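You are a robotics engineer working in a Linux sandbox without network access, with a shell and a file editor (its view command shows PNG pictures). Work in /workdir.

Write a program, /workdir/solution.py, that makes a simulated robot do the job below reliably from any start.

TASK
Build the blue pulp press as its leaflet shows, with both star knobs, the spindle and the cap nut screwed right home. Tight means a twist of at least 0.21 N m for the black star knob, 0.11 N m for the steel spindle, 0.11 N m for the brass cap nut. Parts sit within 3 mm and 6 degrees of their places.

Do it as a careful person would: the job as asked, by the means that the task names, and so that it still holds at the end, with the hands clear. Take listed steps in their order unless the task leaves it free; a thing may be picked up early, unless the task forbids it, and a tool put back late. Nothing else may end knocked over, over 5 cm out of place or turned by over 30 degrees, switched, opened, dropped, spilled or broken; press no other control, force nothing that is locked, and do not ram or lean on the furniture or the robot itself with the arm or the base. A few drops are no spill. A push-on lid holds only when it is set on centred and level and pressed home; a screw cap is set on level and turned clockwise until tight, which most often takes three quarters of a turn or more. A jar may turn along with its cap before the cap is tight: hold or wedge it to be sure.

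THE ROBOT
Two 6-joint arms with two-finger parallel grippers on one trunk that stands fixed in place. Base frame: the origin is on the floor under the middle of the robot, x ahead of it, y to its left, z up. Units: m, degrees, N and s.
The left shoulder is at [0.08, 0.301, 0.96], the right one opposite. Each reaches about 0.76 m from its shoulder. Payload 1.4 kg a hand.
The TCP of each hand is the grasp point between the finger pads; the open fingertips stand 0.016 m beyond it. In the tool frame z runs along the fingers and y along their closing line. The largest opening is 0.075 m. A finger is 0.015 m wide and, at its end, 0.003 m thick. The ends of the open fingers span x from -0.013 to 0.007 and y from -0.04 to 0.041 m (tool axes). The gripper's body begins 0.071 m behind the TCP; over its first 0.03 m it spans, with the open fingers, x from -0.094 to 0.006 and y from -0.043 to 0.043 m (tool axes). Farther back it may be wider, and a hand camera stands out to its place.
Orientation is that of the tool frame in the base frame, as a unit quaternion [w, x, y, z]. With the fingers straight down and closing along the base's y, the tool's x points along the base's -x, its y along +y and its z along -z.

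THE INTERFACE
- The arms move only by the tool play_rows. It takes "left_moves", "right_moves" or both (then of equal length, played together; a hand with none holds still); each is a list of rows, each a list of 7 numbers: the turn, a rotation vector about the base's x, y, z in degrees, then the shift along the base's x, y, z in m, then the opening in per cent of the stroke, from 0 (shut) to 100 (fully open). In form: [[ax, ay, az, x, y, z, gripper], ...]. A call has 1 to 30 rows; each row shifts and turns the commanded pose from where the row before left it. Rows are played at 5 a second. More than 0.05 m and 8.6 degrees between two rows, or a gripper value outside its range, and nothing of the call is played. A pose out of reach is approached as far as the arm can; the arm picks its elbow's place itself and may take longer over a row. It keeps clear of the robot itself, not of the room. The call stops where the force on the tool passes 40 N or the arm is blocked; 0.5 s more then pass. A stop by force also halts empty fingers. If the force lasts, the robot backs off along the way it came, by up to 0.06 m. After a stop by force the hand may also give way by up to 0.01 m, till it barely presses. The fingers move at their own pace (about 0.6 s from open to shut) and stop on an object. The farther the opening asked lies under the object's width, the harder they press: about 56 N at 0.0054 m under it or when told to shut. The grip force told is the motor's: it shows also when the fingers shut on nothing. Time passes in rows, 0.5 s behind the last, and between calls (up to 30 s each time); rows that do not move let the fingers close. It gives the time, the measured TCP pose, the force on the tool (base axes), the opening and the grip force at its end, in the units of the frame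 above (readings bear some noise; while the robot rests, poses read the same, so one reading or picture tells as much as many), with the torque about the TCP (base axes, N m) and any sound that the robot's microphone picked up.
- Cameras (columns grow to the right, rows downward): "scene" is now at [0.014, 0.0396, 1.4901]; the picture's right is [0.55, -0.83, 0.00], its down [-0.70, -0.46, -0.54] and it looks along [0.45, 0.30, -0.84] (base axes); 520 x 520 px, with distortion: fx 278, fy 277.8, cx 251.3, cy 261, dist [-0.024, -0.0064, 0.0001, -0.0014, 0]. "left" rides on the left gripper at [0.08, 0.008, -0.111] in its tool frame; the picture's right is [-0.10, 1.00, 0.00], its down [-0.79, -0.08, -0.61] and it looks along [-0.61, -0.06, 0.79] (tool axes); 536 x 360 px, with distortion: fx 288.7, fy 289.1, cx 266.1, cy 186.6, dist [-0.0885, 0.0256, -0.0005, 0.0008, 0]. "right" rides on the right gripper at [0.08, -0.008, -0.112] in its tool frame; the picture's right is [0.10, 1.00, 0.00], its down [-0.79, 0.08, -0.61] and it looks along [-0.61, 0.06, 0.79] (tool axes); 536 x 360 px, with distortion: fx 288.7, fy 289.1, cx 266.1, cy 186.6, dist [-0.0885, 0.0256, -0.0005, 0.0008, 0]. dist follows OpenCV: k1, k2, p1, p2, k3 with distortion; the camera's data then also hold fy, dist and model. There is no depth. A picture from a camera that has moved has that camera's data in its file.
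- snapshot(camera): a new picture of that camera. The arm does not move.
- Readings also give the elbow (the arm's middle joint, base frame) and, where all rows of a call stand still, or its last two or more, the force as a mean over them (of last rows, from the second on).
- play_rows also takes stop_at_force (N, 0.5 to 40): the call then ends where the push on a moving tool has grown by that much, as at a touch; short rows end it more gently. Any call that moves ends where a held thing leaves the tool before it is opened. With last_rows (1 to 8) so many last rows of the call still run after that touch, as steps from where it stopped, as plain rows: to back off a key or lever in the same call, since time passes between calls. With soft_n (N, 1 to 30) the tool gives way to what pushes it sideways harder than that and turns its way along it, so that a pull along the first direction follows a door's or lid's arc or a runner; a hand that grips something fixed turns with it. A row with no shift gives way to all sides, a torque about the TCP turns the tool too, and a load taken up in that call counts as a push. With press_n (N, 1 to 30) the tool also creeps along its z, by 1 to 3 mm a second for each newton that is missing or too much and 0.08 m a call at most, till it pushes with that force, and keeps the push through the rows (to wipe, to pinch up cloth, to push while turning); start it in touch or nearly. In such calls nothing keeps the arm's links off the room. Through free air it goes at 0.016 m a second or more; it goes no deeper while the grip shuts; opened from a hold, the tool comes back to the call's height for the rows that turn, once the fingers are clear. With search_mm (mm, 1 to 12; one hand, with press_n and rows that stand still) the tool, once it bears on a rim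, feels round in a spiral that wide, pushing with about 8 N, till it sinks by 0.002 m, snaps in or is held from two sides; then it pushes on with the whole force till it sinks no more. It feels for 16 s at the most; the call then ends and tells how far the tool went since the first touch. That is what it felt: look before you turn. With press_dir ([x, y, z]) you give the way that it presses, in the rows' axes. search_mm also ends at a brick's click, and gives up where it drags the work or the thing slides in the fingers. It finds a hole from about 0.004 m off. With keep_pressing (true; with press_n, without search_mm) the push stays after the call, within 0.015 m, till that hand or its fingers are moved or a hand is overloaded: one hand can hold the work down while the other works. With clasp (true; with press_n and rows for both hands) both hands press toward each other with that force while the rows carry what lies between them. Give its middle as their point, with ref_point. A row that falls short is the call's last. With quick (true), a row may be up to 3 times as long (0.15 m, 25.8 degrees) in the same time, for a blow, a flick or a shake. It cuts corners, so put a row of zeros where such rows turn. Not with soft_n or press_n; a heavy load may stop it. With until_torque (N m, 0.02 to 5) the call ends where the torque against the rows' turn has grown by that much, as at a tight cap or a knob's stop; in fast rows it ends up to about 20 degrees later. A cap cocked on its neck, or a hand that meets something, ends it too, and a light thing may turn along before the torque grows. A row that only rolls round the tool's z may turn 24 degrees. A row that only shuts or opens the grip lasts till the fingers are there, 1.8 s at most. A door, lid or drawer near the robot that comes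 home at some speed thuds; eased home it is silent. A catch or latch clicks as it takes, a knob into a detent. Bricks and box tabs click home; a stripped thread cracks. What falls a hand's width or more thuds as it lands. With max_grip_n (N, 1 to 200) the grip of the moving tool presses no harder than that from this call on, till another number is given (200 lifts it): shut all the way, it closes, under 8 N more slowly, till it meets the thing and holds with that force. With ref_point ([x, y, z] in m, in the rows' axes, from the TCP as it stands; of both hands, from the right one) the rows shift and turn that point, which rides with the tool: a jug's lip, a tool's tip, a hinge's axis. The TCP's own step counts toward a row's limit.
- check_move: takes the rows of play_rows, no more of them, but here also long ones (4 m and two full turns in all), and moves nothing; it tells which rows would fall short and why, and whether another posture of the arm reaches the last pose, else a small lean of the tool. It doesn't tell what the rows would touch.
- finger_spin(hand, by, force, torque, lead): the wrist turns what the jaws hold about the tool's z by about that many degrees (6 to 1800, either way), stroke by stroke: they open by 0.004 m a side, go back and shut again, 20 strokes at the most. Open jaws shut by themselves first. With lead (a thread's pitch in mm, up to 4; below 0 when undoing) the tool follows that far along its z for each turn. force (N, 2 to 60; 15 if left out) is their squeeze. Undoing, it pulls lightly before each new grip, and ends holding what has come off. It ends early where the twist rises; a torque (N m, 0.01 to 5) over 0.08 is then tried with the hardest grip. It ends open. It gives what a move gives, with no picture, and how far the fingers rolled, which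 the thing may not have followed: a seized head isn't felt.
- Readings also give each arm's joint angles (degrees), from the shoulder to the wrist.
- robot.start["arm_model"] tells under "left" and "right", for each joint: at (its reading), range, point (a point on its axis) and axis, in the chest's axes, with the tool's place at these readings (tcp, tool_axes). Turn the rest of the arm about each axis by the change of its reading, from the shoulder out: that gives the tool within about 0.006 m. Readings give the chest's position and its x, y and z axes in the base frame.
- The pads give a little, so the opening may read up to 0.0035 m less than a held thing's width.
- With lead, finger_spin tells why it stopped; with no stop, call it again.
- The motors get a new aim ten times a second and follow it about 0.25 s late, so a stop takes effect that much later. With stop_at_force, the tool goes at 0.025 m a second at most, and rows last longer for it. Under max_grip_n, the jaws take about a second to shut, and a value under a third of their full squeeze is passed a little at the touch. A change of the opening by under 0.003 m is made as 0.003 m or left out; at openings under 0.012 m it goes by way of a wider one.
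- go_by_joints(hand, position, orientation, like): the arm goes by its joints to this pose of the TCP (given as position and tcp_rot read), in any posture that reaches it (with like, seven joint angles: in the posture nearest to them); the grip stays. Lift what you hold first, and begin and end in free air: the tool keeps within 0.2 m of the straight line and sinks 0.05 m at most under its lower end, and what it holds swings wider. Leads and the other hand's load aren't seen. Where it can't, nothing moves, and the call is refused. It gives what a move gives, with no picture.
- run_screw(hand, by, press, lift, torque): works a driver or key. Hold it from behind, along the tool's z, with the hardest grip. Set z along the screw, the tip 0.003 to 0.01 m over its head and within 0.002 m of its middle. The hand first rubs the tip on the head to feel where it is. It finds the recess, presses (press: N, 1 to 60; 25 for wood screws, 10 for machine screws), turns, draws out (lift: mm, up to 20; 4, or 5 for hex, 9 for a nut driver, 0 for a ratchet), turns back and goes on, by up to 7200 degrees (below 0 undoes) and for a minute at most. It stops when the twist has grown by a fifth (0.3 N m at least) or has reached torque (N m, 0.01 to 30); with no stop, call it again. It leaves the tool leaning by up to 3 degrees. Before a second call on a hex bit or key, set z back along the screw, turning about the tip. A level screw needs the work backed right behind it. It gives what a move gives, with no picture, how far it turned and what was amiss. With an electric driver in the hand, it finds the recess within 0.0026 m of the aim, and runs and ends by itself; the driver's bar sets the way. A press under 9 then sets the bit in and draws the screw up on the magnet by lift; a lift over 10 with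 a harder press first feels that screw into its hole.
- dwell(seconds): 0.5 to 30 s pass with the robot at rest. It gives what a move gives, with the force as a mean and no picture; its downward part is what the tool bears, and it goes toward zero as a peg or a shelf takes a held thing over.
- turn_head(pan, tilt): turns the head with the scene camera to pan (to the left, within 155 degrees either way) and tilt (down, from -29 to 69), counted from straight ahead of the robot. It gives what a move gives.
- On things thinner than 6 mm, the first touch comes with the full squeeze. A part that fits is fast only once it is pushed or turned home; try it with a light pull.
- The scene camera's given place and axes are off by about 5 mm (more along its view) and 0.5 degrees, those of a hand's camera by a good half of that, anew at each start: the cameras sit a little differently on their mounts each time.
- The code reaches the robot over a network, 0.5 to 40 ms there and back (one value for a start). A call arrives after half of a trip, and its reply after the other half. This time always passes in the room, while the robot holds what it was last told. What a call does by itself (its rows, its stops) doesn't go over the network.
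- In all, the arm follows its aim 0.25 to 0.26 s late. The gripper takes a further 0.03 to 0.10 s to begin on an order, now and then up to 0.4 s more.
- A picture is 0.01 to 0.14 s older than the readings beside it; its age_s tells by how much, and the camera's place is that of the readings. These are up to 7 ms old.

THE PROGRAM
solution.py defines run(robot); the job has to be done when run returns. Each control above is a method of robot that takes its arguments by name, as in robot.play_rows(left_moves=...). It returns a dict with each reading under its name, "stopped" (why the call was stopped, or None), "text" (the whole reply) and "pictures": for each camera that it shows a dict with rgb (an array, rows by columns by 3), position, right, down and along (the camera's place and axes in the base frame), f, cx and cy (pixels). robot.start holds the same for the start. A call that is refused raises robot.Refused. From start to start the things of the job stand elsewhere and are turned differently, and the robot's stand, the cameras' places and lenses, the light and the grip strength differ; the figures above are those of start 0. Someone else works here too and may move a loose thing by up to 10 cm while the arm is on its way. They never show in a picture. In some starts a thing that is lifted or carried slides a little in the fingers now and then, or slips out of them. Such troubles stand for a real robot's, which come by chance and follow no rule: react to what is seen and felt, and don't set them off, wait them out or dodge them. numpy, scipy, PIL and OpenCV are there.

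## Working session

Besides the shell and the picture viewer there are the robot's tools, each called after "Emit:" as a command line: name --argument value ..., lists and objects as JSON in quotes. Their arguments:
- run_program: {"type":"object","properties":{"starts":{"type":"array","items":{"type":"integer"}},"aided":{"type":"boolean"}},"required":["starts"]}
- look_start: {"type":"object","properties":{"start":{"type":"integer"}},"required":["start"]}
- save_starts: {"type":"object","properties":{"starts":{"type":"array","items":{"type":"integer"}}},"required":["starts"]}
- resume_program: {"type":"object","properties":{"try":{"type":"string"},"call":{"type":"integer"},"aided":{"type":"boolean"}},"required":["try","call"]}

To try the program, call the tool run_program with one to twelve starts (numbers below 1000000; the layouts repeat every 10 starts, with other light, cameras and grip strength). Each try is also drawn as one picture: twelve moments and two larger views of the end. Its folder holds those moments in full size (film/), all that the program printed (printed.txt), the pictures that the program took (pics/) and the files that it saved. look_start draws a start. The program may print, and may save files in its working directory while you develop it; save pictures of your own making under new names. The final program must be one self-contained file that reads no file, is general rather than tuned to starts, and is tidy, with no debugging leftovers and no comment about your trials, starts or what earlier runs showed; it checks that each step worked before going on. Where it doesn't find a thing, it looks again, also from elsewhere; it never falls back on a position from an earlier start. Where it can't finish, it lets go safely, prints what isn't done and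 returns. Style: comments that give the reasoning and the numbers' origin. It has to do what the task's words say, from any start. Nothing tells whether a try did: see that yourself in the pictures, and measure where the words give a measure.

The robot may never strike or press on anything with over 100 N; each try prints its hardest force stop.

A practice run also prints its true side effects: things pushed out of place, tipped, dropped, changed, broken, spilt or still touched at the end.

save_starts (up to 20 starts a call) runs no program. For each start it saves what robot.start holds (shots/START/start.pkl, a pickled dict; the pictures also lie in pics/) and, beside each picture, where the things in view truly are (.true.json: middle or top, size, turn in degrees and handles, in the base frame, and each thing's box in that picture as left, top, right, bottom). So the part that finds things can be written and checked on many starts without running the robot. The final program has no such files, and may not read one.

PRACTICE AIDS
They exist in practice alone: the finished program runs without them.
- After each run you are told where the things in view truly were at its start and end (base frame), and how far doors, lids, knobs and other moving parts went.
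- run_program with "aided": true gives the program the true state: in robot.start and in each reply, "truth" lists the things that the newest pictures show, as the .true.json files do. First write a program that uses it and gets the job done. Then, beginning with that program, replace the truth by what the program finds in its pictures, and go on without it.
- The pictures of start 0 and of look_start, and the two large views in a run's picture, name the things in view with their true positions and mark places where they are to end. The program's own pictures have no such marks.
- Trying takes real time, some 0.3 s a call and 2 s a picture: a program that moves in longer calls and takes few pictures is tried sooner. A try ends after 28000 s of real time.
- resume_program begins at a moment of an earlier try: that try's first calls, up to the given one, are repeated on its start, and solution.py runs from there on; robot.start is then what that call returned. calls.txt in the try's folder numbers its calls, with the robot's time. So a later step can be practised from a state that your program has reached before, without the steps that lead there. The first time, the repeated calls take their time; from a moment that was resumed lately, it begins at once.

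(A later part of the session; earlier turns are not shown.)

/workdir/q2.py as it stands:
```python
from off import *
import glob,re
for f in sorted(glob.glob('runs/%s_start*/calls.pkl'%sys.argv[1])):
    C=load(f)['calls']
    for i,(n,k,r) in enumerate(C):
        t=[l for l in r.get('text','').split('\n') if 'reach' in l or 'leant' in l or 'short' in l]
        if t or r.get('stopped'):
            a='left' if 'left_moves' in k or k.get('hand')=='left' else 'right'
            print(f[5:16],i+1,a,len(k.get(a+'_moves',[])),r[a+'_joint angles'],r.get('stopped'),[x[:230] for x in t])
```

Emit:
run_program --starts '[80,81,82,83,84,85,86,87,88,89]' --aided true

```text
start 80: the program ran to its end; ended at 2940 s after 1631 calls; force stops 0; side effects: none; picture: runs/026_start80/film.png
truly, at the start (base frame, m): steel juice dish middle [0.208, 0.415, 0.751], turned -49.0 degrees; white drain disc middle [0.267, 0.284, 0.747], turned -45.0 degrees; steel press basket middle [0.422, 0.523, 0.77], turned -129.0 degrees; wooden ram middle [0.294, 0.58, 0.77], turned 126.0 degrees; steel pillar middle [0.435, 0.216, 0.78], turned 62.0 degrees; steel pillar middle [0.475, 0.473, 0.78], turned -34.0 degrees; blue yoke middle [0.39, 0.174, 0.751], turned 125.0 degrees; red hand wheel middle [0.521, 0.064, 0.752], turned -29.0 degrees; black star knob middle [0.639, 0.194, 0.75], turned 64.0 degrees; black star knob middle [0.547, 0.185, 0.75], turned -79.0 degrees; steel spindle middle [0.571, 0.36, 0.755], turned 88.0 degrees; brass cap nut middle [0.646, 0.305, 0.75], turned 17.0 degrees; blue press base middle [0.389, 0.361, 0.828], turned -45.0 degrees; wooden parts holder middle [0.52, 0.265, 0.763], turned -45.0 degrees; yellow bottle middle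 [0.102, 0.611, 0.78], turned -44.0 degrees; orange bottle middle [0.051, 0.56, 0.78], turned -58.0 degrees
truly, at the end (base frame, m): white drip cup middle [0.352, 0.324, 0.768], turned 152.0 degrees; steel juice dish middle [0.399, 0.372, 0.803], turned -45.0 degrees; steel press basket middle [0.408, 0.381, 0.826], turned -143.0 degrees; wooden ram middle [0.409, 0.382, 0.84], turned 104.0 degrees; steel pillar middle [0.463, 0.329, 0.842], turned 84.0 degrees; steel pillar middle [0.357, 0.434, 0.842], turned -36.0 degrees; blue yoke middle [0.41, 0.382, 0.893], turned 134.0 degrees; red hand wheel middle [0.41, 0.383, 0.936], turned -70.0 degrees; black star knob middle [0.463, 0.329, 0.91], turned 8.0 degrees; black star knob middle [0.357, 0.435, 0.91], turned -121.0 degrees; steel spindle middle [0.41, 0.382, 0.915], turned -98.0 degrees; brass cap nut middle [0.41, 0.382, 0.958], turned -6.0 degrees; blue press base middle [0.389, 0.361, 0.828], turned -45.0 degrees
The cup won't go in; trying again
Forced loss; trying again
Forced drop; trying again
The press is built.

start 81: the program ran to its end; ended at 2959 s after 1489 calls; force stops 0; side effects: none; picture: runs/026_start81/film.png
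truly, at the start (base frame, m): white drip cup middle [0.524, 0.176, 0.756], turned -126.0 degrees; steel juice dish middle [0.348, 0.139, 0.751], turned -38.0 degrees; white drain disc middle [0.341, -0.029, 0.747], turned -80.0 degrees; steel press basket middle [0.488, 0.05, 0.77], turned -118.0 degrees; wooden ram middle [0.61, 0.119, 0.77], turned 91.0 degrees; steel pillar middle [0.632, -0.111, 0.78], turned 50.0 degrees; steel pillar middle [0.669, -0.431, 0.78], turned -2.0 degrees; blue yoke middle [0.32, -0.203, 0.751], turned 100.0 degrees; red hand wheel middle [0.376, -0.469, 0.752], turned -169.0 degrees; black star knob middle [0.388, -0.346, 0.75], turned -22.0 degrees; black star knob middle [0.617, -0.459, 0.75], turned -128.0 degrees; steel spindle middle [0.615, -0.276, 0.755], turned 53.0 degrees; brass cap nut middle [0.52, -0.344, 0.75], turned -54.0 degrees; wooden parts holder middle [0.511, -0.273, 0.763], turned -91.0 degrees; blue press base middle [0.481, -0.12, 0.828], turned -90.0 degrees; orange bottle middle [0.382, 0.26, 0.78], turned -103.0 degrees
truly, at the end (base frame, m): white drip cup middle [0.428, -0.12, 0.768], turned -163.0 degrees; steel juice dish middle [0.496, -0.121, 0.803], turned -90.0 degrees; steel press basket middle [0.51, -0.12, 0.826], turned -89.0 degrees; wooden ram middle [0.509, -0.12, 0.84], turned 53.0 degrees; steel pillar middle [0.51, -0.045, 0.842], turned 20.0 degrees; steel pillar middle [0.51, -0.195, 0.842], turned -8.0 degrees; blue yoke middle [0.51, -0.12, 0.893], turned 90.0 degrees; red hand wheel middle [0.51, -0.119, 0.936], turned -60.0 degrees; black star knob middle [0.51, -0.045, 0.91], turned 112.0 degrees; black star knob middle [0.51, -0.195, 0.91], turned -74.0 degrees; steel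 spindle middle [0.51, -0.12, 0.915], turned 90.0 degrees; brass cap nut middle [0.51, -0.12, 0.958], turned 12.0 degrees; green bottle middle [0.346, 0.324, 0.78], turned -110.0 degrees; orange bottle middle [0.382, 0.26, 0.78], turned -103.0 degrees; purple bottle middle [0.418, 0.324, 0.78], turned -96.0 degrees; yellow bottle middle [0.454, 0.26, 0.78], turned -89.0 degrees
The pillar sits askew; trying again
Forced drop; trying again
The knob is nowhere to be seen; trying again
The knob is nowhere to be seen; trying again
The press is built.

start 82: the program ran to its end; ended at 3003 s after 1384 calls; force stops 0; side effects: pp base was pushed out of place; picture: runs/026_start82/film.png
truly, at the start (base frame, m): white drip cup middle [0.532, 0.23, 0.756], turned 104.0 degrees; steel juice dish middle [0.408, 0.15, 0.751], turned -176.0 degrees; white drain disc middle [0.369, -0.002, 0.747], turned 88.0 degrees; steel press basket middle [0.513, 0.135, 0.77], turned -82.0 degrees; wooden ram middle [0.627, 0.131, 0.77], turned 153.0 degrees; steel pillar middle [0.533, -0.422, 0.78], turned -94.0 degrees; steel pillar middle [0.614, -0.318, 0.78], turned -168.0 degrees; blue yoke middle [0.395, -0.187, 0.751], turned -83.0 degrees; red hand wheel middle [0.423, -0.383, 0.752], turned 37.0 degrees; black star knob middle [0.476, -0.293, 0.75], turned 96.0 degrees; black star knob middle [0.537, -0.294, 0.75], turned -72.0 degrees; steel spindle middle [0.74, -0.087, 0.754], turned 140.0 degrees; green bottle middle [0.396, 0.374, 0.78], turned -110.0 degrees; orange bottle middle [0.432, 0.31, 0.78], turned -103.0 degrees; purple bottle middle [0.468, 0.374, 0.78], turned -96.0 degrees; brown carton back bottom flap middle [0.414, 0.53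, 0.751], turned to 0.0 degrees (shut 90.0, open 0.0)
truly, at the end (base frame, m): white drip cup middle [0.457, -0.147, 0.768], turned -62.0 degrees; steel juice dish middle [0.521, -0.129, 0.803], turned -75.0 degrees; steel press basket middle [0.535, -0.125, 0.826], turned -120.0 degrees; wooden ram middle [0.535, -0.124, 0.84], turned 167.0 degrees; steel pillar middle [0.555, -0.197, 0.842], turned -21.0 degrees; steel pillar middle [0.515, -0.052, 0.842], turned -123.0 degrees; blue yoke middle [0.536, -0.125, 0.893], turned -75.0 degrees; red hand wheel middle [0.423, -0.383, 0.752], turned 37.0 degrees; black star knob middle [0.516, -0.053, 0.91], turned 146.0 degrees; black star knob middle [0.555, -0.198, 0.91], turned -63.0 degrees; steel spindle middle [0.734, -0.08, 0.754], turned 118.0 degrees; brass cap nut middle [0.61, -0.364, 0.75], turned 51.0 degrees; green bottle middle [0.396, 0.374, 0.78], turned -110.0 degrees; orange bottle middle [0.432, 0.31, 0.78], turned -103.0 degrees
truly, parts that move: brown carton back bottom flap turns from 90 (shut) to 0 (open) degrees: 0 at the start, 0 to 0 on the way, 0 at the end
The right arm stopped in row 6 (right hand): the arm was blocked; the commanded pose is now the measured one; trying again
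The right arm was hindered; trying again
The right arm was hindered; trying again
The right arm was hindered; trying again
The press is not where it was; trying again
The fingers don't get round the knob; trying again
No hand gets at the spindle; trying again
No hand gets at the spindle; trying again
No hand gets at the spindle; trying again
No hand gets at the spindle; trying again
No hand gets at the spindle; trying again
No hand gets at the spindle; trying again
No hand gets at the spindle; trying again
No hand gets at the spindle; trying again
Not done: spindle, wheel, nut

start 83: the program ran to its end; ended at 2611 s after 1324 calls; force stops 0; side effects: none; picture: runs/026_start83/film.png
truly, at the start (base frame, m): white drip cup middle [0.509, 0.188, 0.756], turned -80.0 degrees; steel juice dish middle [0.394, 0.116, 0.751], turned -161.0 degrees; white drain disc middle [0.34, -0.103, 0.747], turned -6.0 degrees; steel press basket middle [0.524, 0.086, 0.77], turned -90.0 degrees; wooden ram middle [0.626, 0.243, 0.77], turned -139.0 degrees; steel pillar middle [0.349, -0.176, 0.78], turned -95.0 degrees; steel pillar middle [0.61, -0.304, 0.78], turned 170.0 degrees; blue yoke middle [0.353, -0.386, 0.751], turned -87.0 degrees; red hand wheel middle [0.661, -0.38, 0.752], turned -15.0 degrees; black star knob middle [0.412, -0.342, 0.75], turned -84.0 degrees; black star knob middle [0.497, -0.388, 0.75], turned -163.0 degrees; steel spindle middle [0.522, -0.238, 0.762], turned 27.0 degrees; brass cap nut middle [0.48, -0.458, 0.75], turned -127.0 degrees; green bottle middle [0.346, 0.374, 0.78], turned -110.0 degrees; orange bottle middle [0.382, 0.31, 0.78], turned -103.0 degrees; purple bottle middle [0.418, 0.374, 0.78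], turned -96.0 degrees
truly, at the end (base frame, m): white drip cup middle [0.428, -0.07, 0.768], turned 128.0 degrees; steel juice dish middle [0.496, -0.071, 0.803], turned -90.0 degrees; steel press basket middle [0.51, -0.072, 0.826], turned -35.0 degrees; wooden ram middle [0.509, -0.072, 0.84], turned 161.0 degrees; steel pillar middle [0.51, 0.005, 0.842], turned -51.0 degrees; steel pillar middle [0.51, -0.145, 0.842], turned -176.0 degrees; blue yoke middle [0.51, -0.07, 0.893], turned 90.0 degrees; red hand wheel middle [0.509, -0.071, 0.936], turned 8.0 degrees; black star knob middle [0.51, 0.005, 0.91], turned 2.0 degrees; black star knob middle [0.51, -0.145, 0.91], turned -62.0 degrees; steel spindle middle [0.51, -0.07, 0.915], turned 112.0 degrees; brass cap nut middle [0.51, -0.07, 0.958], turned -16.0 degrees; green bottle middle [0.346, 0.374, 0.78], turned -110.0 degrees; orange bottle middle [0.382, 0.31, 0.78], turned -103.0 degrees; purple bottle middle [0.418, 0.374, 0.78], turned -96.0 degrees; yellow bottle middle [0.454, 0.31, 0.78], turned -89.0 degrees
Forced drop; trying again
The fingers missed the knob; trying again
The press is built.

start 84: the program ran to its end; ended at 2846 s after 1602 calls; force stops 0; side effects: none; picture: runs/026_start84/film.png
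truly, at the start (base frame, m): white drip cup middle [0.674, 0.211, 0.756], turned 176.0 degrees; steel juice dish middle [0.354, 0.253, 0.751], turned -7.0 degrees; white drain disc middle [0.393, 0.135, 0.747], turned -108.0 degrees; steel press basket middle [0.499, 0.167, 0.77], turned -115.0 degrees; wooden ram middle [0.623, 0.124, 0.77], turned -59.0 degrees; steel pillar middle [0.375, -0.267, 0.78], turned -172.0 degrees; steel pillar middle [0.54, -0.283, 0.78], turned 89.0 degrees; blue yoke middle [0.353, -0.122, 0.751], turned -93.0 degrees; red hand wheel middle [0.378, -0.354, 0.752], turned 112.0 degrees; black star knob middle [0.467, -0.241, 0.75], turned -179.0 degrees; black star knob middle [0.573, -0.385, 0.75], turned -144.0 degrees; steel spindle middle [0.628, -0.234, 0.755], turned 86.0 degrees; brass cap nut middle [0.634, -0.331, 0.75], turned -14.0 degrees; green bottle middle [0.346, 0.424, 0.78], turned -110.0 degrees; orange bottle middle [0.382, 0.36, 0.78], turned -103.0 degrees; purple bottle middle [0.418, 0.424, 0.78], turned -96.0 degrees
truly, at the end (base frame, m): white drip cup middle [0.428, -0.019, 0.768], turned -155.0 degrees; steel juice dish middle [0.496, -0.019, 0.803], turned -90.0 degrees; steel press basket middle [0.51, -0.018, 0.826], turned -85.0 degrees; wooden ram middle [0.51, -0.019, 0.84], turned -59.0 degrees; steel pillar middle [0.51, 0.055, 0.842], turned -97.0 degrees; steel pillar middle [0.509, -0.095, 0.842], turned 155.0 degrees; blue yoke middle [0.511, -0.02, 0.893], turned -90.0 degrees; red hand wheel middle [0.51, -0.02, 0.936], turned -147.0 degrees; black star knob middle [0.51, 0.055, 0.91], turned 165.0 degrees; black star knob middle [0.51, -0.095, 0.91], turned -63.0 degrees; steel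 spindle middle [0.511, -0.02, 0.915], turned 116.0 degrees; brass cap nut middle [0.511, -0.02, 0.958], turned -45.0 degrees; green bottle middle [0.346, 0.424, 0.78], turned -110.0 degrees; orange bottle middle [0.382, 0.36, 0.78], turned -103.0 degrees; purple bottle middle [0.418, 0.424, 0.78], turned -96.0 degrees; yellow bottle middle [0.454, 0.36, 0.78], turned -89.0 degrees
The ram is not where it was; trying again
Forced loss; trying again
Forced drop; trying again
The nut is not where it was; trying again
The press is built.

start 85: the program ran to its end; ended at 2729 s after 1402 calls; force stops 0; side effects: none; picture: runs/026_start85/film.png
truly, at the start (base frame, m): white drip cup middle [0.451, 0.283, 0.756], turned 4.0 degrees; steel juice dish middle [0.402, 0.171, 0.751], turned 62.0 degrees; white drain disc middle [0.33, 0.027, 0.747], turned -89.0 degrees; steel press basket middle [0.582, 0.152, 0.77], turned -3.0 degrees; wooden ram middle [0.608, 0.273, 0.77], turned -44.0 degrees; steel pillar middle [0.402, -0.148, 0.78], turned -43.0 degrees; steel pillar middle [0.627, -0.054, 0.78], turned -95.0 degrees; blue yoke middle [0.335, -0.122, 0.751], turned -83.0 degrees; red hand wheel middle [0.369, -0.343, 0.752], turned -61.0 degrees; black star knob middle [0.458, -0.258, 0.75], turned 3.0 degrees; black star knob middle [0.53, -0.29, 0.75], turned 30.0 degrees; steel spindle middle [0.63, -0.213, 0.755], turned -85.0 degrees; brass cap nut middle [0.538, -0.375, 0.75], turned 37.0 degrees; blue press base middle [0.481, -0.02, 0.828], turned -90.0 degrees; orange bottle middle [0.382, 0.36, 0.78], turned -103.0 degrees; yellow bottle middle [0.454, 0.36, 0.78], turned -89.0 degrees
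truly, at the end (base frame, m): white drip cup middle [0.429, -0.019, 0.768], turned -18.0 degrees; steel juice dish middle [0.495, -0.021, 0.803], turned -87.0 degrees; steel press basket middle [0.51, -0.019, 0.826], turned 30.0 degrees; wooden ram middle [0.51, -0.02, 0.84], turned -95.0 degrees; steel pillar middle [0.509, -0.095, 0.842], turned 17.0 degrees; steel pillar middle [0.51, 0.055, 0.842], turned -96.0 degrees; blue yoke middle [0.509, -0.02, 0.893], turned -90.0 degrees; red hand wheel middle [0.509, -0.021, 0.936], turned 24.0 degrees; black star knob middle [0.51, 0.055, 0.91], turned 82.0 degrees; black star knob middle [0.51, -0.095, 0.91], turned 115.0 degrees; steel spindle middle [0.509, -0.02, 0.915], turned 6.0 degrees; brass cap nut middle [0.509, -0.02, 0.958], turned 136.0 degrees; orange bottle middle [0.382, 0.36, 0.78], turned -103.0 degrees; green bottle middle [0.346, 0.424, 0.78], turned -110.0 degrees; purple bottle middle [0.418, 0.424, 0.78], turned -96.0 degrees; yellow bottle middle [0.454, 0.36, 0.78], turned -89.0 degrees
Forced loss; trying again
The spindle is not where it was; trying again
The fingers don't get round the spindle; trying again
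The press is built.

start 86: the program ran to its end; ended at 2666 s after 1343 calls; force stops 0; side effects: none; picture: runs/026_start86/film.png
truly, at the start (base frame, m): white drip cup middle [0.401, 0.273, 0.756], turned -165.0 degrees; steel juice dish middle [0.397, 0.395, 0.751], turned 168.0 degrees; white drain disc middle [0.327, 0.187, 0.747], turned -89.0 degrees; steel press basket middle [0.511, 0.287, 0.77], turned -93.0 degrees; wooden ram middle [0.535, 0.427, 0.77], turned -176.0 degrees; steel pillar middle [0.647, 0.128, 0.78], turned -80.0 degrees; steel pillar middle [0.346, -0.144, 0.78], turned -25.0 degrees; blue yoke middle [0.346, 0.008, 0.751], turned -92.0 degrees; black star knob middle [0.403, -0.233, 0.75], turned 136.0 degrees; black star knob middle [0.566, -0.134, 0.75], turned -120.0 degrees; steel spindle middle [0.635, -0.06, 0.755], turned 172.0 degrees; brass cap nut middle [0.642, -0.129, 0.75], turned 169.0 degrees; orange bottle middle [0.382, 0.51, 0.78], turned -103.0 degrees; green bottle middle [0.346, 0.574, 0.78], turned -110.0 degrees; purple bottle middle [0.418, 0.574, 0.78], turned -96.0 degrees; wooden parts holder middle [0.463, -0.041, 0.763], turned -81.0 degrees
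truly, at the end (base frame, m): white drip cup middle [0.427, 0.131, 0.768], turned -105.0 degrees; steel juice dish middle [0.495, 0.13, 0.803], turned -89.0 degrees; steel press basket middle [0.51, 0.129, 0.826], turned -116.0 degrees; wooden ram middle [0.511, 0.129, 0.84], turned 132.0 degrees; steel pillar middle [0.51, 0.205, 0.842], turned -73.0 degrees; steel pillar middle [0.51, 0.055, 0.842], turned 27.0 degrees; blue yoke middle [0.511, 0.13, 0.893], turned -90.0 degrees; red hand wheel middle [0.51, 0.13, 0.936], turned -18.0 degrees; black star knob middle [0.51, 0.055, 0.91], turned 106.0 degrees; black star knob middle [0.51, 0.205, 0.91], turned -169.0 degrees; steel spindle middle [0.511, 0.13, 0.915], turned -105.0 degrees; brass cap nut middle [0.511, 0.13, 0.958], turned -143.0 degrees
Forced drop; trying again
The fingers missed the spindle; trying again
There is less room round the spindle than it seemed; trying again
Forced loss; trying again
The press is built.

start 87: the program ran to its end; ended at 2517 s after 1239 calls; force stops 0; side effects: none; picture: runs/026_start87/film.png
truly, at the start (base frame, m): white drip cup middle [0.656, 0.257, 0.756], turned 130.0 degrees; steel juice dish middle [0.338, 0.242, 0.751], turned -132.0 degrees; white drain disc middle [0.345, 0.086, 0.747], turned -115.0 degrees; steel press basket middle [0.476, 0.185, 0.77], turned -167.0 degrees; wooden ram middle [0.512, 0.308, 0.77], turned 81.0 degrees; steel pillar middle [0.503, -0.17, 0.78], turned 39.0 degrees; steel pillar middle [0.597, 0.052, 0.78], turned -100.0 degrees; blue yoke middle [0.329, -0.063, 0.751], turned -91.0 degrees; red hand wheel middle [0.364, -0.28, 0.752], turned -97.0 degrees; black star knob middle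 [0.468, -0.343, 0.75], turned -132.0 degrees; black star knob middle [0.488, -0.278, 0.75], turned -18.0 degrees; steel spindle middle [0.608, -0.123, 0.755], turned -104.0 degrees; brass cap nut middle [0.485, -0.216, 0.75], turned 117.0 degrees; blue press base middle [0.481, 0.03, 0.828], turned -90.0 degrees; orange bottle middle [0.382, 0.41, 0.78], turned -103.0 degrees; yellow bottle middle [0.454, 0.41, 0.78], turned -89.0 degrees
truly, at the end (base frame, m): white drip cup middle [0.428, 0.031, 0.768], turned 131.0 degrees; steel juice dish middle [0.495, 0.031, 0.803], turned -94.0 degrees; steel press basket middle [0.51, 0.03, 0.826], turned -134.0 degrees; wooden ram middle [0.51, 0.029, 0.84], turned 24.0 degrees; steel pillar middle [0.509, -0.045, 0.842], turned 106.0 degrees; steel pillar middle [0.51, 0.106, 0.842], turned -85.0 degrees; blue yoke middle [0.51, 0.029, 0.893], turned -90.0 degrees; red hand wheel middle [0.509, 0.029, 0.936], turned -15.0 degrees; black star knob middle [0.51, -0.045, 0.91], turned -21.0 degrees; black star knob middle [0.51, 0.105, 0.91], turned 56.0 degrees; steel spindle middle [0.51, 0.029, 0.915], turned 153.0 degrees; brass cap nut middle [0.51, 0.029, 0.958], turned -180.0 degrees; orange bottle middle [0.382, 0.41, 0.78], turned -103.0 degrees; green bottle middle [0.346, 0.474, 0.78], turned -110.0 degrees
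Forced loss; trying again
Forced loss; trying again
The press is built.

start 88: the program ran to its end; ended at 1249 s after 628 calls; force stops 0; side effects: none; picture: runs/026_start88/film.png
truly, at the start (base frame, m): white drip cup middle [0.582, 0.022, 0.756], turned 13.0 degrees; steel juice dish middle [0.399, 0.115, 0.751], turned 80.0 degrees; white drain disc middle [0.388, 0.001, 0.747], turned -82.0 degrees; steel press basket middle [0.538, 0.128, 0.77], turned 45.0 degrees; wooden ram middle [0.691, 0.187, 0.77], turned -34.0 degrees; steel pillar middle [0.418, -0.176, 0.78], turned -103.0 degrees; steel pillar middle [0.355, -0.125, 0.78], turned 2.0 degrees; blue yoke middle [0.358, -0.315, 0.751], turned 83.0 degrees; red hand wheel middle [0.464, -0.47, 0.752], turned -127.0 degrees; black star knob middle [0.483, -0.368, 0.75], turned -20.0 degrees; black star knob middle [0.447, -0.289, 0.75], turned 84.0 degrees; steel spindle middle [0.661, -0.271, 0.755], turned -5.0 degrees; green bottle middle [0.396, 0.324, 0.78], turned -110.0 degrees; brown carton back bottom flap middle [0.414, 0.48, 0.751], turned to 0.0 degrees (shut 90.0, open 0.0); purple bottle middle [0.468, 0.324, 0.78], turned -96.0 degrees; orange bottle middle [0.432, 0.26, 0.78], turned -103.0 degrees
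truly, at the end (base frame, m): white drip cup middle [0.478, -0.119, 0.768], turned 13.0 degrees; steel juice dish middle [0.524, 0.08, 0.775], turned -173.0 degrees; white drain disc middle [0.388, 0.001, 0.747], turned -82.0 degrees; steel press basket middle [0.539, 0.128, 0.77], turned 45.0 degrees; wooden ram middle [0.691, 0.187, 0.77], turned -34.0 degrees; steel pillar middle [0.418, -0.176, 0.78], turned -103.0 degrees; steel pillar middle [0.355, -0.125, 0.78], turned 2.0 degrees; blue yoke middle [0.358, -0.315, 0.751], turned 83.0 degrees; red hand wheel middle [0.464, -0.47, 0.752], turned -127.0 degrees; black star knob middle [0.483, -0.368, 0.75], turned -20.0 degrees; black star knob middle [0.447, -0.289, 0.75], turned 84.0 degrees; steel spindle middle [0.549, -0.396, 0.754], turned -179.0 degrees; brass cap nut middle [0.62, -0.405, 0.75], turned -128.0 degrees; green bottle middle [0.396, 0.324, 0.78], turned -110.0 degrees; orange bottle middle [0.432, 0.26, 0.78], turned -103.0 degrees; purple bottle middle [0.468, 0.324, 0.78], turned -96.0 degrees
truly, parts that move: brown carton back bottom flap turns from 90 (shut) to 0 (open) degrees: 0 at the start, 0 to 0 on the way, 0 at the end
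Forced drop; trying again
The dish is nowhere to be seen; trying again
The dish is nowhere to be seen; trying again
The dish is nowhere to be seen; trying again
The dish is nowhere to be seen; trying again
The dish is nowhere to be seen; trying again
The dish is nowhere to be seen; trying again
The dish is nowhere to be seen; trying again
Not done: dish, disc, basket, ram, pillar, pillar, yoke, knob, knob, spindle, wheel, nut

start 89: the program ran to its end; ended at 1269 s after 636 calls; force stops 0; side effects: pp pan on the floor; picture: runs/026_start89/film.png
truly, at the start (base frame, m): white drip cup middle [0.505, 0.437, 0.756], turned -136.0 degrees; steel juice dish middle [0.265, 0.357, 0.751], turned -67.0 degrees; white drain disc middle [0.307, 0.243, 0.747], turned -42.0 degrees; steel press basket middle [0.378, 0.435, 0.77], turned -45.0 degrees; wooden ram middle [0.34, 0.568, 0.77], turned -36.0 degrees; steel pillar middle [0.444, 0.048, 0.78], turned 75.0 degrees; steel pillar middle [0.328, 0.172, 0.78], turned -39.0 degrees; blue yoke middle [0.443, 0.13, 0.751], turned -41.0 degrees; red hand wheel middle [0.783, 0.228, 0.752], turned -94.0 degrees; black star knob middle [0.688, 0.064, 0.75], turned 40.0 degrees; black star knob middle [0.658, 0.298, 0.75], turned -43.0 degrees; steel spindle middle [0.551, 0.193, 0.754], turned -105.0 degrees; brass cap nut middle [0.617, 0.109, 0.75], turned -79.0 degrees; yellow bottle middle [0.173, 0.54, 0.78], turned -44.0 degrees; blue press base middle [0.46, 0.29, 0.828], turned -45.0 degrees; pink bottle middle [0.223, 0.591, 0.78], turned -30.0 degrees
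truly, at the end (base frame, m): white drip cup middle [0.423, 0.253, 0.768], turned -37.0 degrees; steel juice dish middle [0.315, 0.304, 0.011], turned -119.0 degrees; white drain disc middle [0.305, 0.241, 0.747], turned -43.0 degrees; steel press basket middle [0.378, 0.435, 0.77], turned -45.0 degrees; wooden ram middle [0.34, 0.568, 0.77], turned -36.0 degrees; steel pillar middle [0.444, 0.048, 0.78], turned 75.0 degrees; steel pillar middle [0.328, 0.172, 0.78], turned -39.0 degrees; blue yoke middle [0.443, 0.13, 0.751], turned -41.0 degrees; red hand wheel middle [0.565, 0.381, 0.752], turned -137.0 degrees; black star knob middle [0.688, 0.064, 0.75], turned 40.0 degrees; black star knob middle [0.658, 0.298, 0.75], turned -43.0 degrees; steel spindle middle [0.551, 0.193, 0.754], turned -105.0 degrees; brass cap nut middle [0.617, 0.109, 0.75], turned -79.0 degrees; orange bottle middle [0.122, 0.489, 0.78], turned -58.0 degrees
The left arm stopped in row 3 (left hand): the held thing left the tool; the commanded pose is now the measured one; trying again
The dish is nowhere to be seen; trying again
The dish is nowhere to be seen; trying again
The dish is nowhere to be seen; trying again
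The dish is nowhere to be seen; trying again
The dish is nowhere to be seen; trying again
The dish is nowhere to be seen; trying again
The dish is nowhere to be seen; trying again
Not done: dish, disc, basket, ram, pillar, pillar, yoke, knob, knob, spindle, wheel, nut
```

```bash
cd /workdir
sed -n 1,75p runs/026_start82/dev.txt | cut -c1-250; python3 q2.py 026 | cut -c1-380
```

```text
start 82 /workdir/runs/026_start82
[64] spot yoke 0 0.79 0 0.24 0 0.22 0 0.0554
[64] spot holder 0 0.91 0 0.33 0 0.37 0 0.42
[64] spot ram 0 0.89 0 0.22 0 0.13 0 0.0141
[64] spot wheel 0 0.72 0 0.21 0 0.13 0 0.11
[64] spot knob 0 0.61 0 0.69 0 0.15 0 0.15
[64] spot knob 0 0.61 0 0.19 0 0.15 0 0.11
[64] spot nut 0 0.75 0 0.22 0 0.67 0 0.34
[64] spot dish 0 0.58 0 0.14 0 0.16 0 0.12
[64] spot basket 0 0.63 0 0.15 0 0.0467 0 0.13
[64] spot disc 0 0.86 0 0.13 0 0.17 0 0.20
[64] spot cup 0 0.78 0 0.24 0 0.24 0 0.13
[64] spot pillar 0 0.81 0 0.66 0 0.23 0 0.0939
[64] spot pillar 0 0.66 0 0.23 0 0.0939 0 0.0859
[64] glints 18.90 18.90 19.00 7.80 8.50 5.50 6.60 19.00 -12.40
[76] spindle #1 17.37
== checkpoint survey 76 t 164.0 wall 392 cpu 73 MB 384
[('base', [0.563, -0.068, 0.735]), ('leaflet', [0.763, 0.004, 0.735]), ('yoke', [0.399, -0.188, 0.735]), ('holder', [0.56, -0.229, 0.735]), ('ram', [0.63, 0.135, 0.735]), ('wheel', [0.429, -0.385, 0.735]), ('knob', [0.481, -0.293, 0.735]), ('knob', [
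[76] rake -60 0.11 0.0300 0.0000
[76] rake -40 0.0299 0.0300 0.0000
[82] lying #2 8.33 1.00 [-0.   0.  -4.   5.7 -4.4  0. ]
   true [([0.74, -0.087, 0.754], 140.0, 90)]
   trim [[4.4,-3.5,-3.8 3.6,-1.2,-1.2 0.4,0.7,-2.9]] rot [-0.3  1.2  2.2]
[86] lying #3 8.59 1.00 [-0.   0.   0.   0.5 -0.4  0. ]
   true [([0.74, -0.087, 0.754], 140.0, 90)]
   trim [[0.5,0.2,-3.7 0.4,0.2,-2.9]] rot [-0.3  1.1  2.2]
   trim [[6.1,2.1,17.7 -11.9,-0.8,-41.9 4.9,1.2,13.9 6.4,1.2,16.9 3.5,0.7,1.6]] rot [ 0.3 -4.7 -0.3]
[95] hooked [ -0.6  -0.8  -0.9  -0.2  -1.6 -35. ]
[97] raked [-0.2  1.2  0.5 -3.4  3.3  1.4]
[109] glints 7.60 5.80 6.80 7.60 6.20 -4.00 7.50 -7.20 -2.00 -5.00 2.60
[122] spindle #4 14.79
[125] spindle #5 -5.60
[128] spindle #6 -5.23
[132] spindle #7 0.98
[144] spindle #8 5.84
[144] again #9 True
   truth [([0.734, -0.08, 0.754], 118.0, 90)] believed [0.737, -0.076, 0.749]
[144] rake -60 0.0025 0.0300 0.0000
   ! play_rows stopped in row 6 (right hand): the arm was blocked; the commanded pose is now the measured one [] None [([-0.01, -0.05, -0.01], [2.6, 0.3, -0.1])]
[151] mishap the right arm stopped in row 6 (right hand): the arm was blocked; the commanded pose is now the measured one
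[152] rake -60 0.0127 0.0300 0.0000
[159] mishap the right arm was hindered
[160] rake -60 0.0190 0.0300 0.0000
[167] mishap the right arm was hindered
[168] rake -60 0.0602 0.0300 0.0000
[175] mishap the right arm was hindered
[176] plan cup 0.96 0 35 127.50 82.50 True
[182] eye #10 0.76 1.00
[184] eye #11 0.75 1.00
   trim [[-0.3,-0.2,-1.5]] rot [0.1 0.7 0.3]
   trim [[0.9,-0.4,-1.1]] rot [ 0.1 -0.2 -0.1]
[188] grip [-0.1  0.2  0.1 -1.   0.4  1.8] 0.0451
[190] hold #12 0.71 0.70 0.61 [-0.   0.2  0.  -0.1  0.2 -0.3] inhand [0.4 0.2 9.4] 35.00
[195] hold #13 0.83 0.80 0.70 [ 0.1 -0.2 -0.1  0.5 -0.1 -0.9] inhand [1.  0.2 8.5] 34.80
[200] sight #14 0.24 0.78 inhand [1.1 0.2 8.4] 34.90
[200] mishap the press is not where it was
[207] hold #15 0.86 0.83 0.74 [ 0.   0.1 -0.   0.  -0.   0.1] inhand [1.1 0.2 8.5] 34.90
[207] staging -1 0.50 0.92
[207] plan cup 0.77 0 35 127.50 285.00 False
   trim [[0.2,-0.8,0.6]] rot [-0.2 -0.1 -0.1]
[223] spot base 0 0.71 0 0.0383 0 0.0391 0 0.0627
[223] again #16 True
   truth [([0.507, -0.133, 0.828], -75.0, 0)] believed [0.511, -0.132, 0.823]
[223] plan cup 0.90 1 45 270.00 90.00 True
[227] eye #17 0.74 1.00
[229] eye #18 0.73 1.00
   trim [[0.3,-0.9,1.7]] rot [ 0.3 -0.4 -0. ]
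   trim [[0.6,-0.4,-1.7 0.1,-0.3,-1.6 0.1,-0.3,-1.5 0.0,-0.4,-1.5 -0.4,-0.3,-1.5 0.6,0.5,0.8]] rot [ 0.4  0.4 -0.8]
[238] grip [-0.4 -0.5  0.9 -0.4 -0.2 -0. ] 0.0444
[240] hold #19 0.80 0.77 0.65 [-0.   1.   0.   0.2  0.  -0.2] inhand [-0.3 -0.   8.3] 45.80
[244] hold #20 0.79 0.74 0.65 [-0.1  0.3  0.1  0.1 -0.  -0. ] inhand [-0.3 -0.1  8.4] 46.10
[248] sight #21 0.77 0.77 inhand [-0.5 -0.1  8.6] 45.90
   trim [[0.9,1.1,1.2 0.5,0.9,1.0 0.7,0.1,0.7]] rot [-0.4 -0.4  0.7]
[254] sight #22 0.75 0.80 inhand [-0.4 -0.1  8.3] 45.90
[254] miss [-0.6  0.2  0.8  0.1  0.2 -0.1]
026_start81 819 left 1 [25.8, 51.9, 0.0, 54.2, 44.1, 33.4, -57.9] None ["left hand out of reach, approached as far as the arm can: row 1 (row 1: the arm can't take that pose from this posture; short by 0.0 m and 3.0 degrees)"]
026_start82 150 right 9 [9.1, 78.9, 0.0, 37.2, 8.0, 76.9, 90.4] stopped in row 6 (right hand): the arm was blocked; the commanded pose is now the measured one ['the right forearm leant on something, up to 108 N']
026_start82 158 right 8 [8.9, 80.2, 0.0, 35.2, 5.0, 76.3, 89.1] None ['the right forearm leant on something, up to 14 N']
026_start82 159 right 0 [8.9, 80.0, 0.0, 35.2, 4.9, 76.3, 89.2] None ['the right forearm leant on something, up to 9 N']
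026_start82 166 right 8 [8.9, 80.1, 0.0, 35.5, 6.9, 75.2, 88.9] None ['the right forearm leant on something, up to 9 N']
026_start82 167 right 0 [8.9, 80.2, 0.0, 34.8, 7.1, 75.3, 88.9] None ['the right forearm leant on something, up to 9 N']
026_start82 174 right 8 [8.7, 80.3, 0.0, 35.1, 5.0, 76.1, 90.1] None ['the right forearm leant on something, up to 10 N']
026_start82 175 right 0 [8.7, 80.1, 0.0, 35.2, 4.7, 75.9, 90.1] None ['the right forearm leant on something, up to 11 N']
026_start86 1331 left 1 [7.4, 33.9, 0.0, 72.7, 54.7, 33.5, -74.0] None ["left hand out of reach, approached as far as the arm can: row 1 (row 1: the arm can't take that pose from this posture; short by 0.0 m and 4.0 degrees)"]
026_start89 187 left 18 [10.7, 4.3, 0.0, 125.4, 48.0, 92.5, 51.5] stopped in row 3 (left hand): the held thing left the tool; the commanded pose is now the measured one []
```

```bash
cd /workdir && sed -n 1,100p runs/026_start89/dev.txt | cut -c1-250
```

```text
start 89 /workdir/runs/026_start89
[60] spot yoke 0 0.79 0 0.32 0 0.21 0 0.0674
[60] spot holder 0 0.84 0 0.42 0 0.24 0 0.44
[60] spot ram 0 0.89 0 0.21 0 0.11 0 0.14
[60] spot wheel 0 0.70 0 0.26 0 0.19 0 0.19
[60] spot knob 0 0.67 0 0.53 0 0.18 0 0.16
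[60] spot knob 0 0.53 0 0.16 0 0.13 0 0.0842
[60] spot nut 0 0.66 0 0.14 0 0.35 0 0.0704
[60] spot dish 0 0.65 0 0.19 0 0.14 0 0.0756
[60] spot basket 0 0.73 0 0.20 0 0.13 0 0.14
[60] spot disc 0 0.81 0 0.25 0 0.11 0 0.18
[60] spot cup 0 0.77 0 0.13 0 0.21 0 0.15
[60] spot pillar 0 0.73 0 0.73 0 0.13 0 0.19
[60] spot pillar 0 0.73 0 0.13 0 0.19 0 0.11
[60] glints 23.80 12.60 -1.50 23.90 -1.70 23.90 -3.50 -6.60 -1.90
[70] spindle #1 43.26
== checkpoint survey 70 t 163.2 wall 426 cpu 75 MB 384
[('base', [0.485, 0.315, 0.733]), ('leaflet', [0.563, 0.484, 0.733]), ('yoke', [0.449, 0.134, 0.733]), ('holder', [0.583, 0.164, 0.733]), ('ram', [0.341, 0.572, 0.733]), ('wheel', [0.79, 0.234, 0.733]), ('knob', [0.661, 0.303, 0.733]), ('knob', [0.69
[70] rake 20 0.0121 0.0600 0.30
[70] rake 40 0.0570 0.0700 0.30
[70] rake 40 0.85 0.0700 0.30
[70] rake 60 0.39 0.0300 0.0000
[70] rake 60 0.88 0.0300 0.0000
[75] eye #2 0.72 1.00
   trim [[1.0,1.7,10.7 0.4,1.9,9.1 1.2,-0.9,8.6 0.5,-0.8,6.2 -1.5,0.1,-1.6 -1.5,0.1,-1.8]] rot [ 0.3 -0.3 -1.3]
[82] eye #3 0.80 1.00
   trim [[-1.3,-0.0,-1.1 -0.5,-0.2,0.6]] rot [ 0.2 -0.5 -1.3]
   trim [[1.7,0.4,5.3 1.1,0.3,4.0 1.0,0.2,4.1 0.6,-0.0,3.1 1.1,-0.1,4.0]] rot [-0.1 -0.5  0.3]
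[91] hooked [-0.3 -1.   0.4  3.1 -0.6 -3.2]
[92] raked [-0.1  1.8 -0.3 -5.  -0.9 -6.9]
[101] spot wheel 0 0.79 0 0.12 0 0.15 0 0.14
[101] again #4 True
   truth [([0.74, 0.196, 0.752], -94.0, 0)] believed [0.746, 0.202, 0.745]
[101] staging -1 0.22 1.00
[101] plan wheel 0.13 0 50 352.50 307.50 False
[105] eye #5 0.68 0.95
[107] eye #6 0.63 1.00
   trim [[3.6,-1.1,9.3 2.3,-0.9,6.9 -0.1,-0.4,2.7]] rot [ 0.2 -0.8 -0.5]
   trim [[-0.1,-0.5,-3.5 0.5,-0.6,-1.4 -0.1,-0.5,-2.1 1.6,-0.4,0.8 -3.1,0.4,-7.6 -0.1,-0.0,-2.1 -1.0,0.2,-3.3]] rot [ 0.6  0.1 -0.6]
[119] grip [-0.6  0.   0.6  0.6 -0.1  3.3] 0.0252
[121] hold #7 0.67 0.64 0.55 [-0.2  0.2  0.3 -0.1  0.3 -1.1] inhand [2.8 0.2 8.5] 50.30
   trim [[0.7,0.8,-0.8]] rot [-0.1 -0.1 -0.1]
[129] plan cup 0.95 0 30 0.0000 97.50 True
[132] eye #8 0.82 1.00
[134] eye #9 0.78 1.00
   trim [[-1.2,-0.9,-0.8]] rot [-0.   0.2  0.3]
   trim [[-1.0,-1.0,-1.7 -0.8,-0.8,-1.5 -1.3,0.2,-1.1 -1.3,0.2,-1.2 -0.9,-0.0,-0.9]] rot [-0.1  0.1 -0.3]
[142] grip [ 0.1 -0.2  0.2  1.3  0.2  1.6] 0.0451
[144] hold #10 0.83 0.80 0.71 [ 0.   0.3 -0.   0.   0.2 -0.5] inhand [1.4 0.3 8.6] 30.40
[149] hold #11 0.93 0.90 0.81 [ 0.  -0.2 -0.  -0.  -0.  -0.1] inhand [1.4 0.2 8.4] 30.20
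[153] sight #12 0.80 0.92 inhand [1.5 0.3 8.3] 30.20
   trim [[1.0,-0.5,0.7 0.5,-0.2,0.6]] rot [ 0.1  0.  -0.5]
[158] sight #13 0.81 0.85 inhand [1.6 0.3 8.1] 30.20
[158] miss [ 0.1  0.1 -0.5 -0.1  0.1  0.1]
[159] depth 0.0046 [ -0.5  -0.3 -97.8   2.2  -0.5  -0.7]
   trim [[2.2,-0.5,0.0 1.3,-0.9,-0.1 0.2,-0.1,-0.2]] rot [ 0.4  0.3 -2. ]
[163] seat [  0.5  -0.2 -99.2   0.6  -0.3  -0.1]
[168] sight #14 0.80 0.82
[168] set cup [-0.   -0.36  0.54] 0.0757 99.24 0.82
   truth [([0.423, 0.253, 0.768], -37.0, 0)]
== checkpoint cup 168 t 349.4 wall 649 cpu 110 MB 416
[168] plan dish 0.92 0 5 90.00 90.00 True
[174] eye #15 0.89 0.94
[176] eye #16 0.89 0.86
   trim [[-1.6,0.1,0.5]] rot [-0.1  0.2  0.1]
   trim [[-0.2,-0.6,-2.1 -3.3,-1.4,-2.2 -2.3,-1.1,-1.3 -1.0,-0.5,-0.2]] rot [ 0.2 -0.2 -0.1]
[183] grip [-0.2  0.2  0.1  1.1  0.5  0.8] 0.0048
[185] hold #17 0.91 0.88 0.79 [-0.  -0.3 -0.4 -0.1  0.2 -0.3] inhand [1.2 0.2 8.3] 4.50
   ! play_rows stopped in row 3 (left hand): the held thing left the tool; the commanded pose is now the measured one ['heard: thud, thud'] None [([0.03, 0.01, 0.01], [-0.1, -0.1, -0.1])]
[188] mishap the left arm stopped in row 3 (left hand): the held thing left the tool; the commanded pose is now the measured one
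[197] spot dish 0 0.15 0 0.31 0 0.15 0 0.12
[197] again #18 False
[197] spot dish 0 0.15 0 0.31 0 0.15 0 0.12
[197] again #19 False
[201] spot dish 0 0.0867 0 0.17 0 0.13 0 0.13
[201] again #20 False
[201] spot dish 0 0.0867 0 0.17 0 0.13 0 0.13
[201] again #21 False
[224] spot dish 0 0.13 0 0.12 0 0.0692
[224] again #22 False
[224] spot dish 0 0.13 0 0.12 0 0.0692
[224] again #23 False
[248] spot dish 0 0.11 0 0.11 0 0.15 0 0.0564
[248] again #24 False
[248] spot dish 0 0.11 0 0.11 0 0.15 0 0.0564
[248] again #25 False
   truth [([0.315, 0.304, 0.011], -119.0, 0)] believed [0.294, 0.218, 0.852]
[248] mishap the dish is nowhere to be seen
[255] spot dish 0 0.16 0 0.14 0 0.17 0 0.15
[255] again #26 False
[255] spot dish 0 0.16 0 0.14 0 0.17 0 0.15
[255] again #27 False
[259] spot dish 0 0.14 0 0.13 0 0.14 0 0.0801
[259] again #28 False
[259] spot dish 0 0.14 0 0.13 0 0.14 0 0.0801
[259] again #29 False
[281] spot dish 0 0.16 0 0.10 0 0.15 0 0.18
[281] again #30 False
[281] spot dish 0 0.16 0 0.10 0 0.14 0 0.15
[281] again #31 False
```

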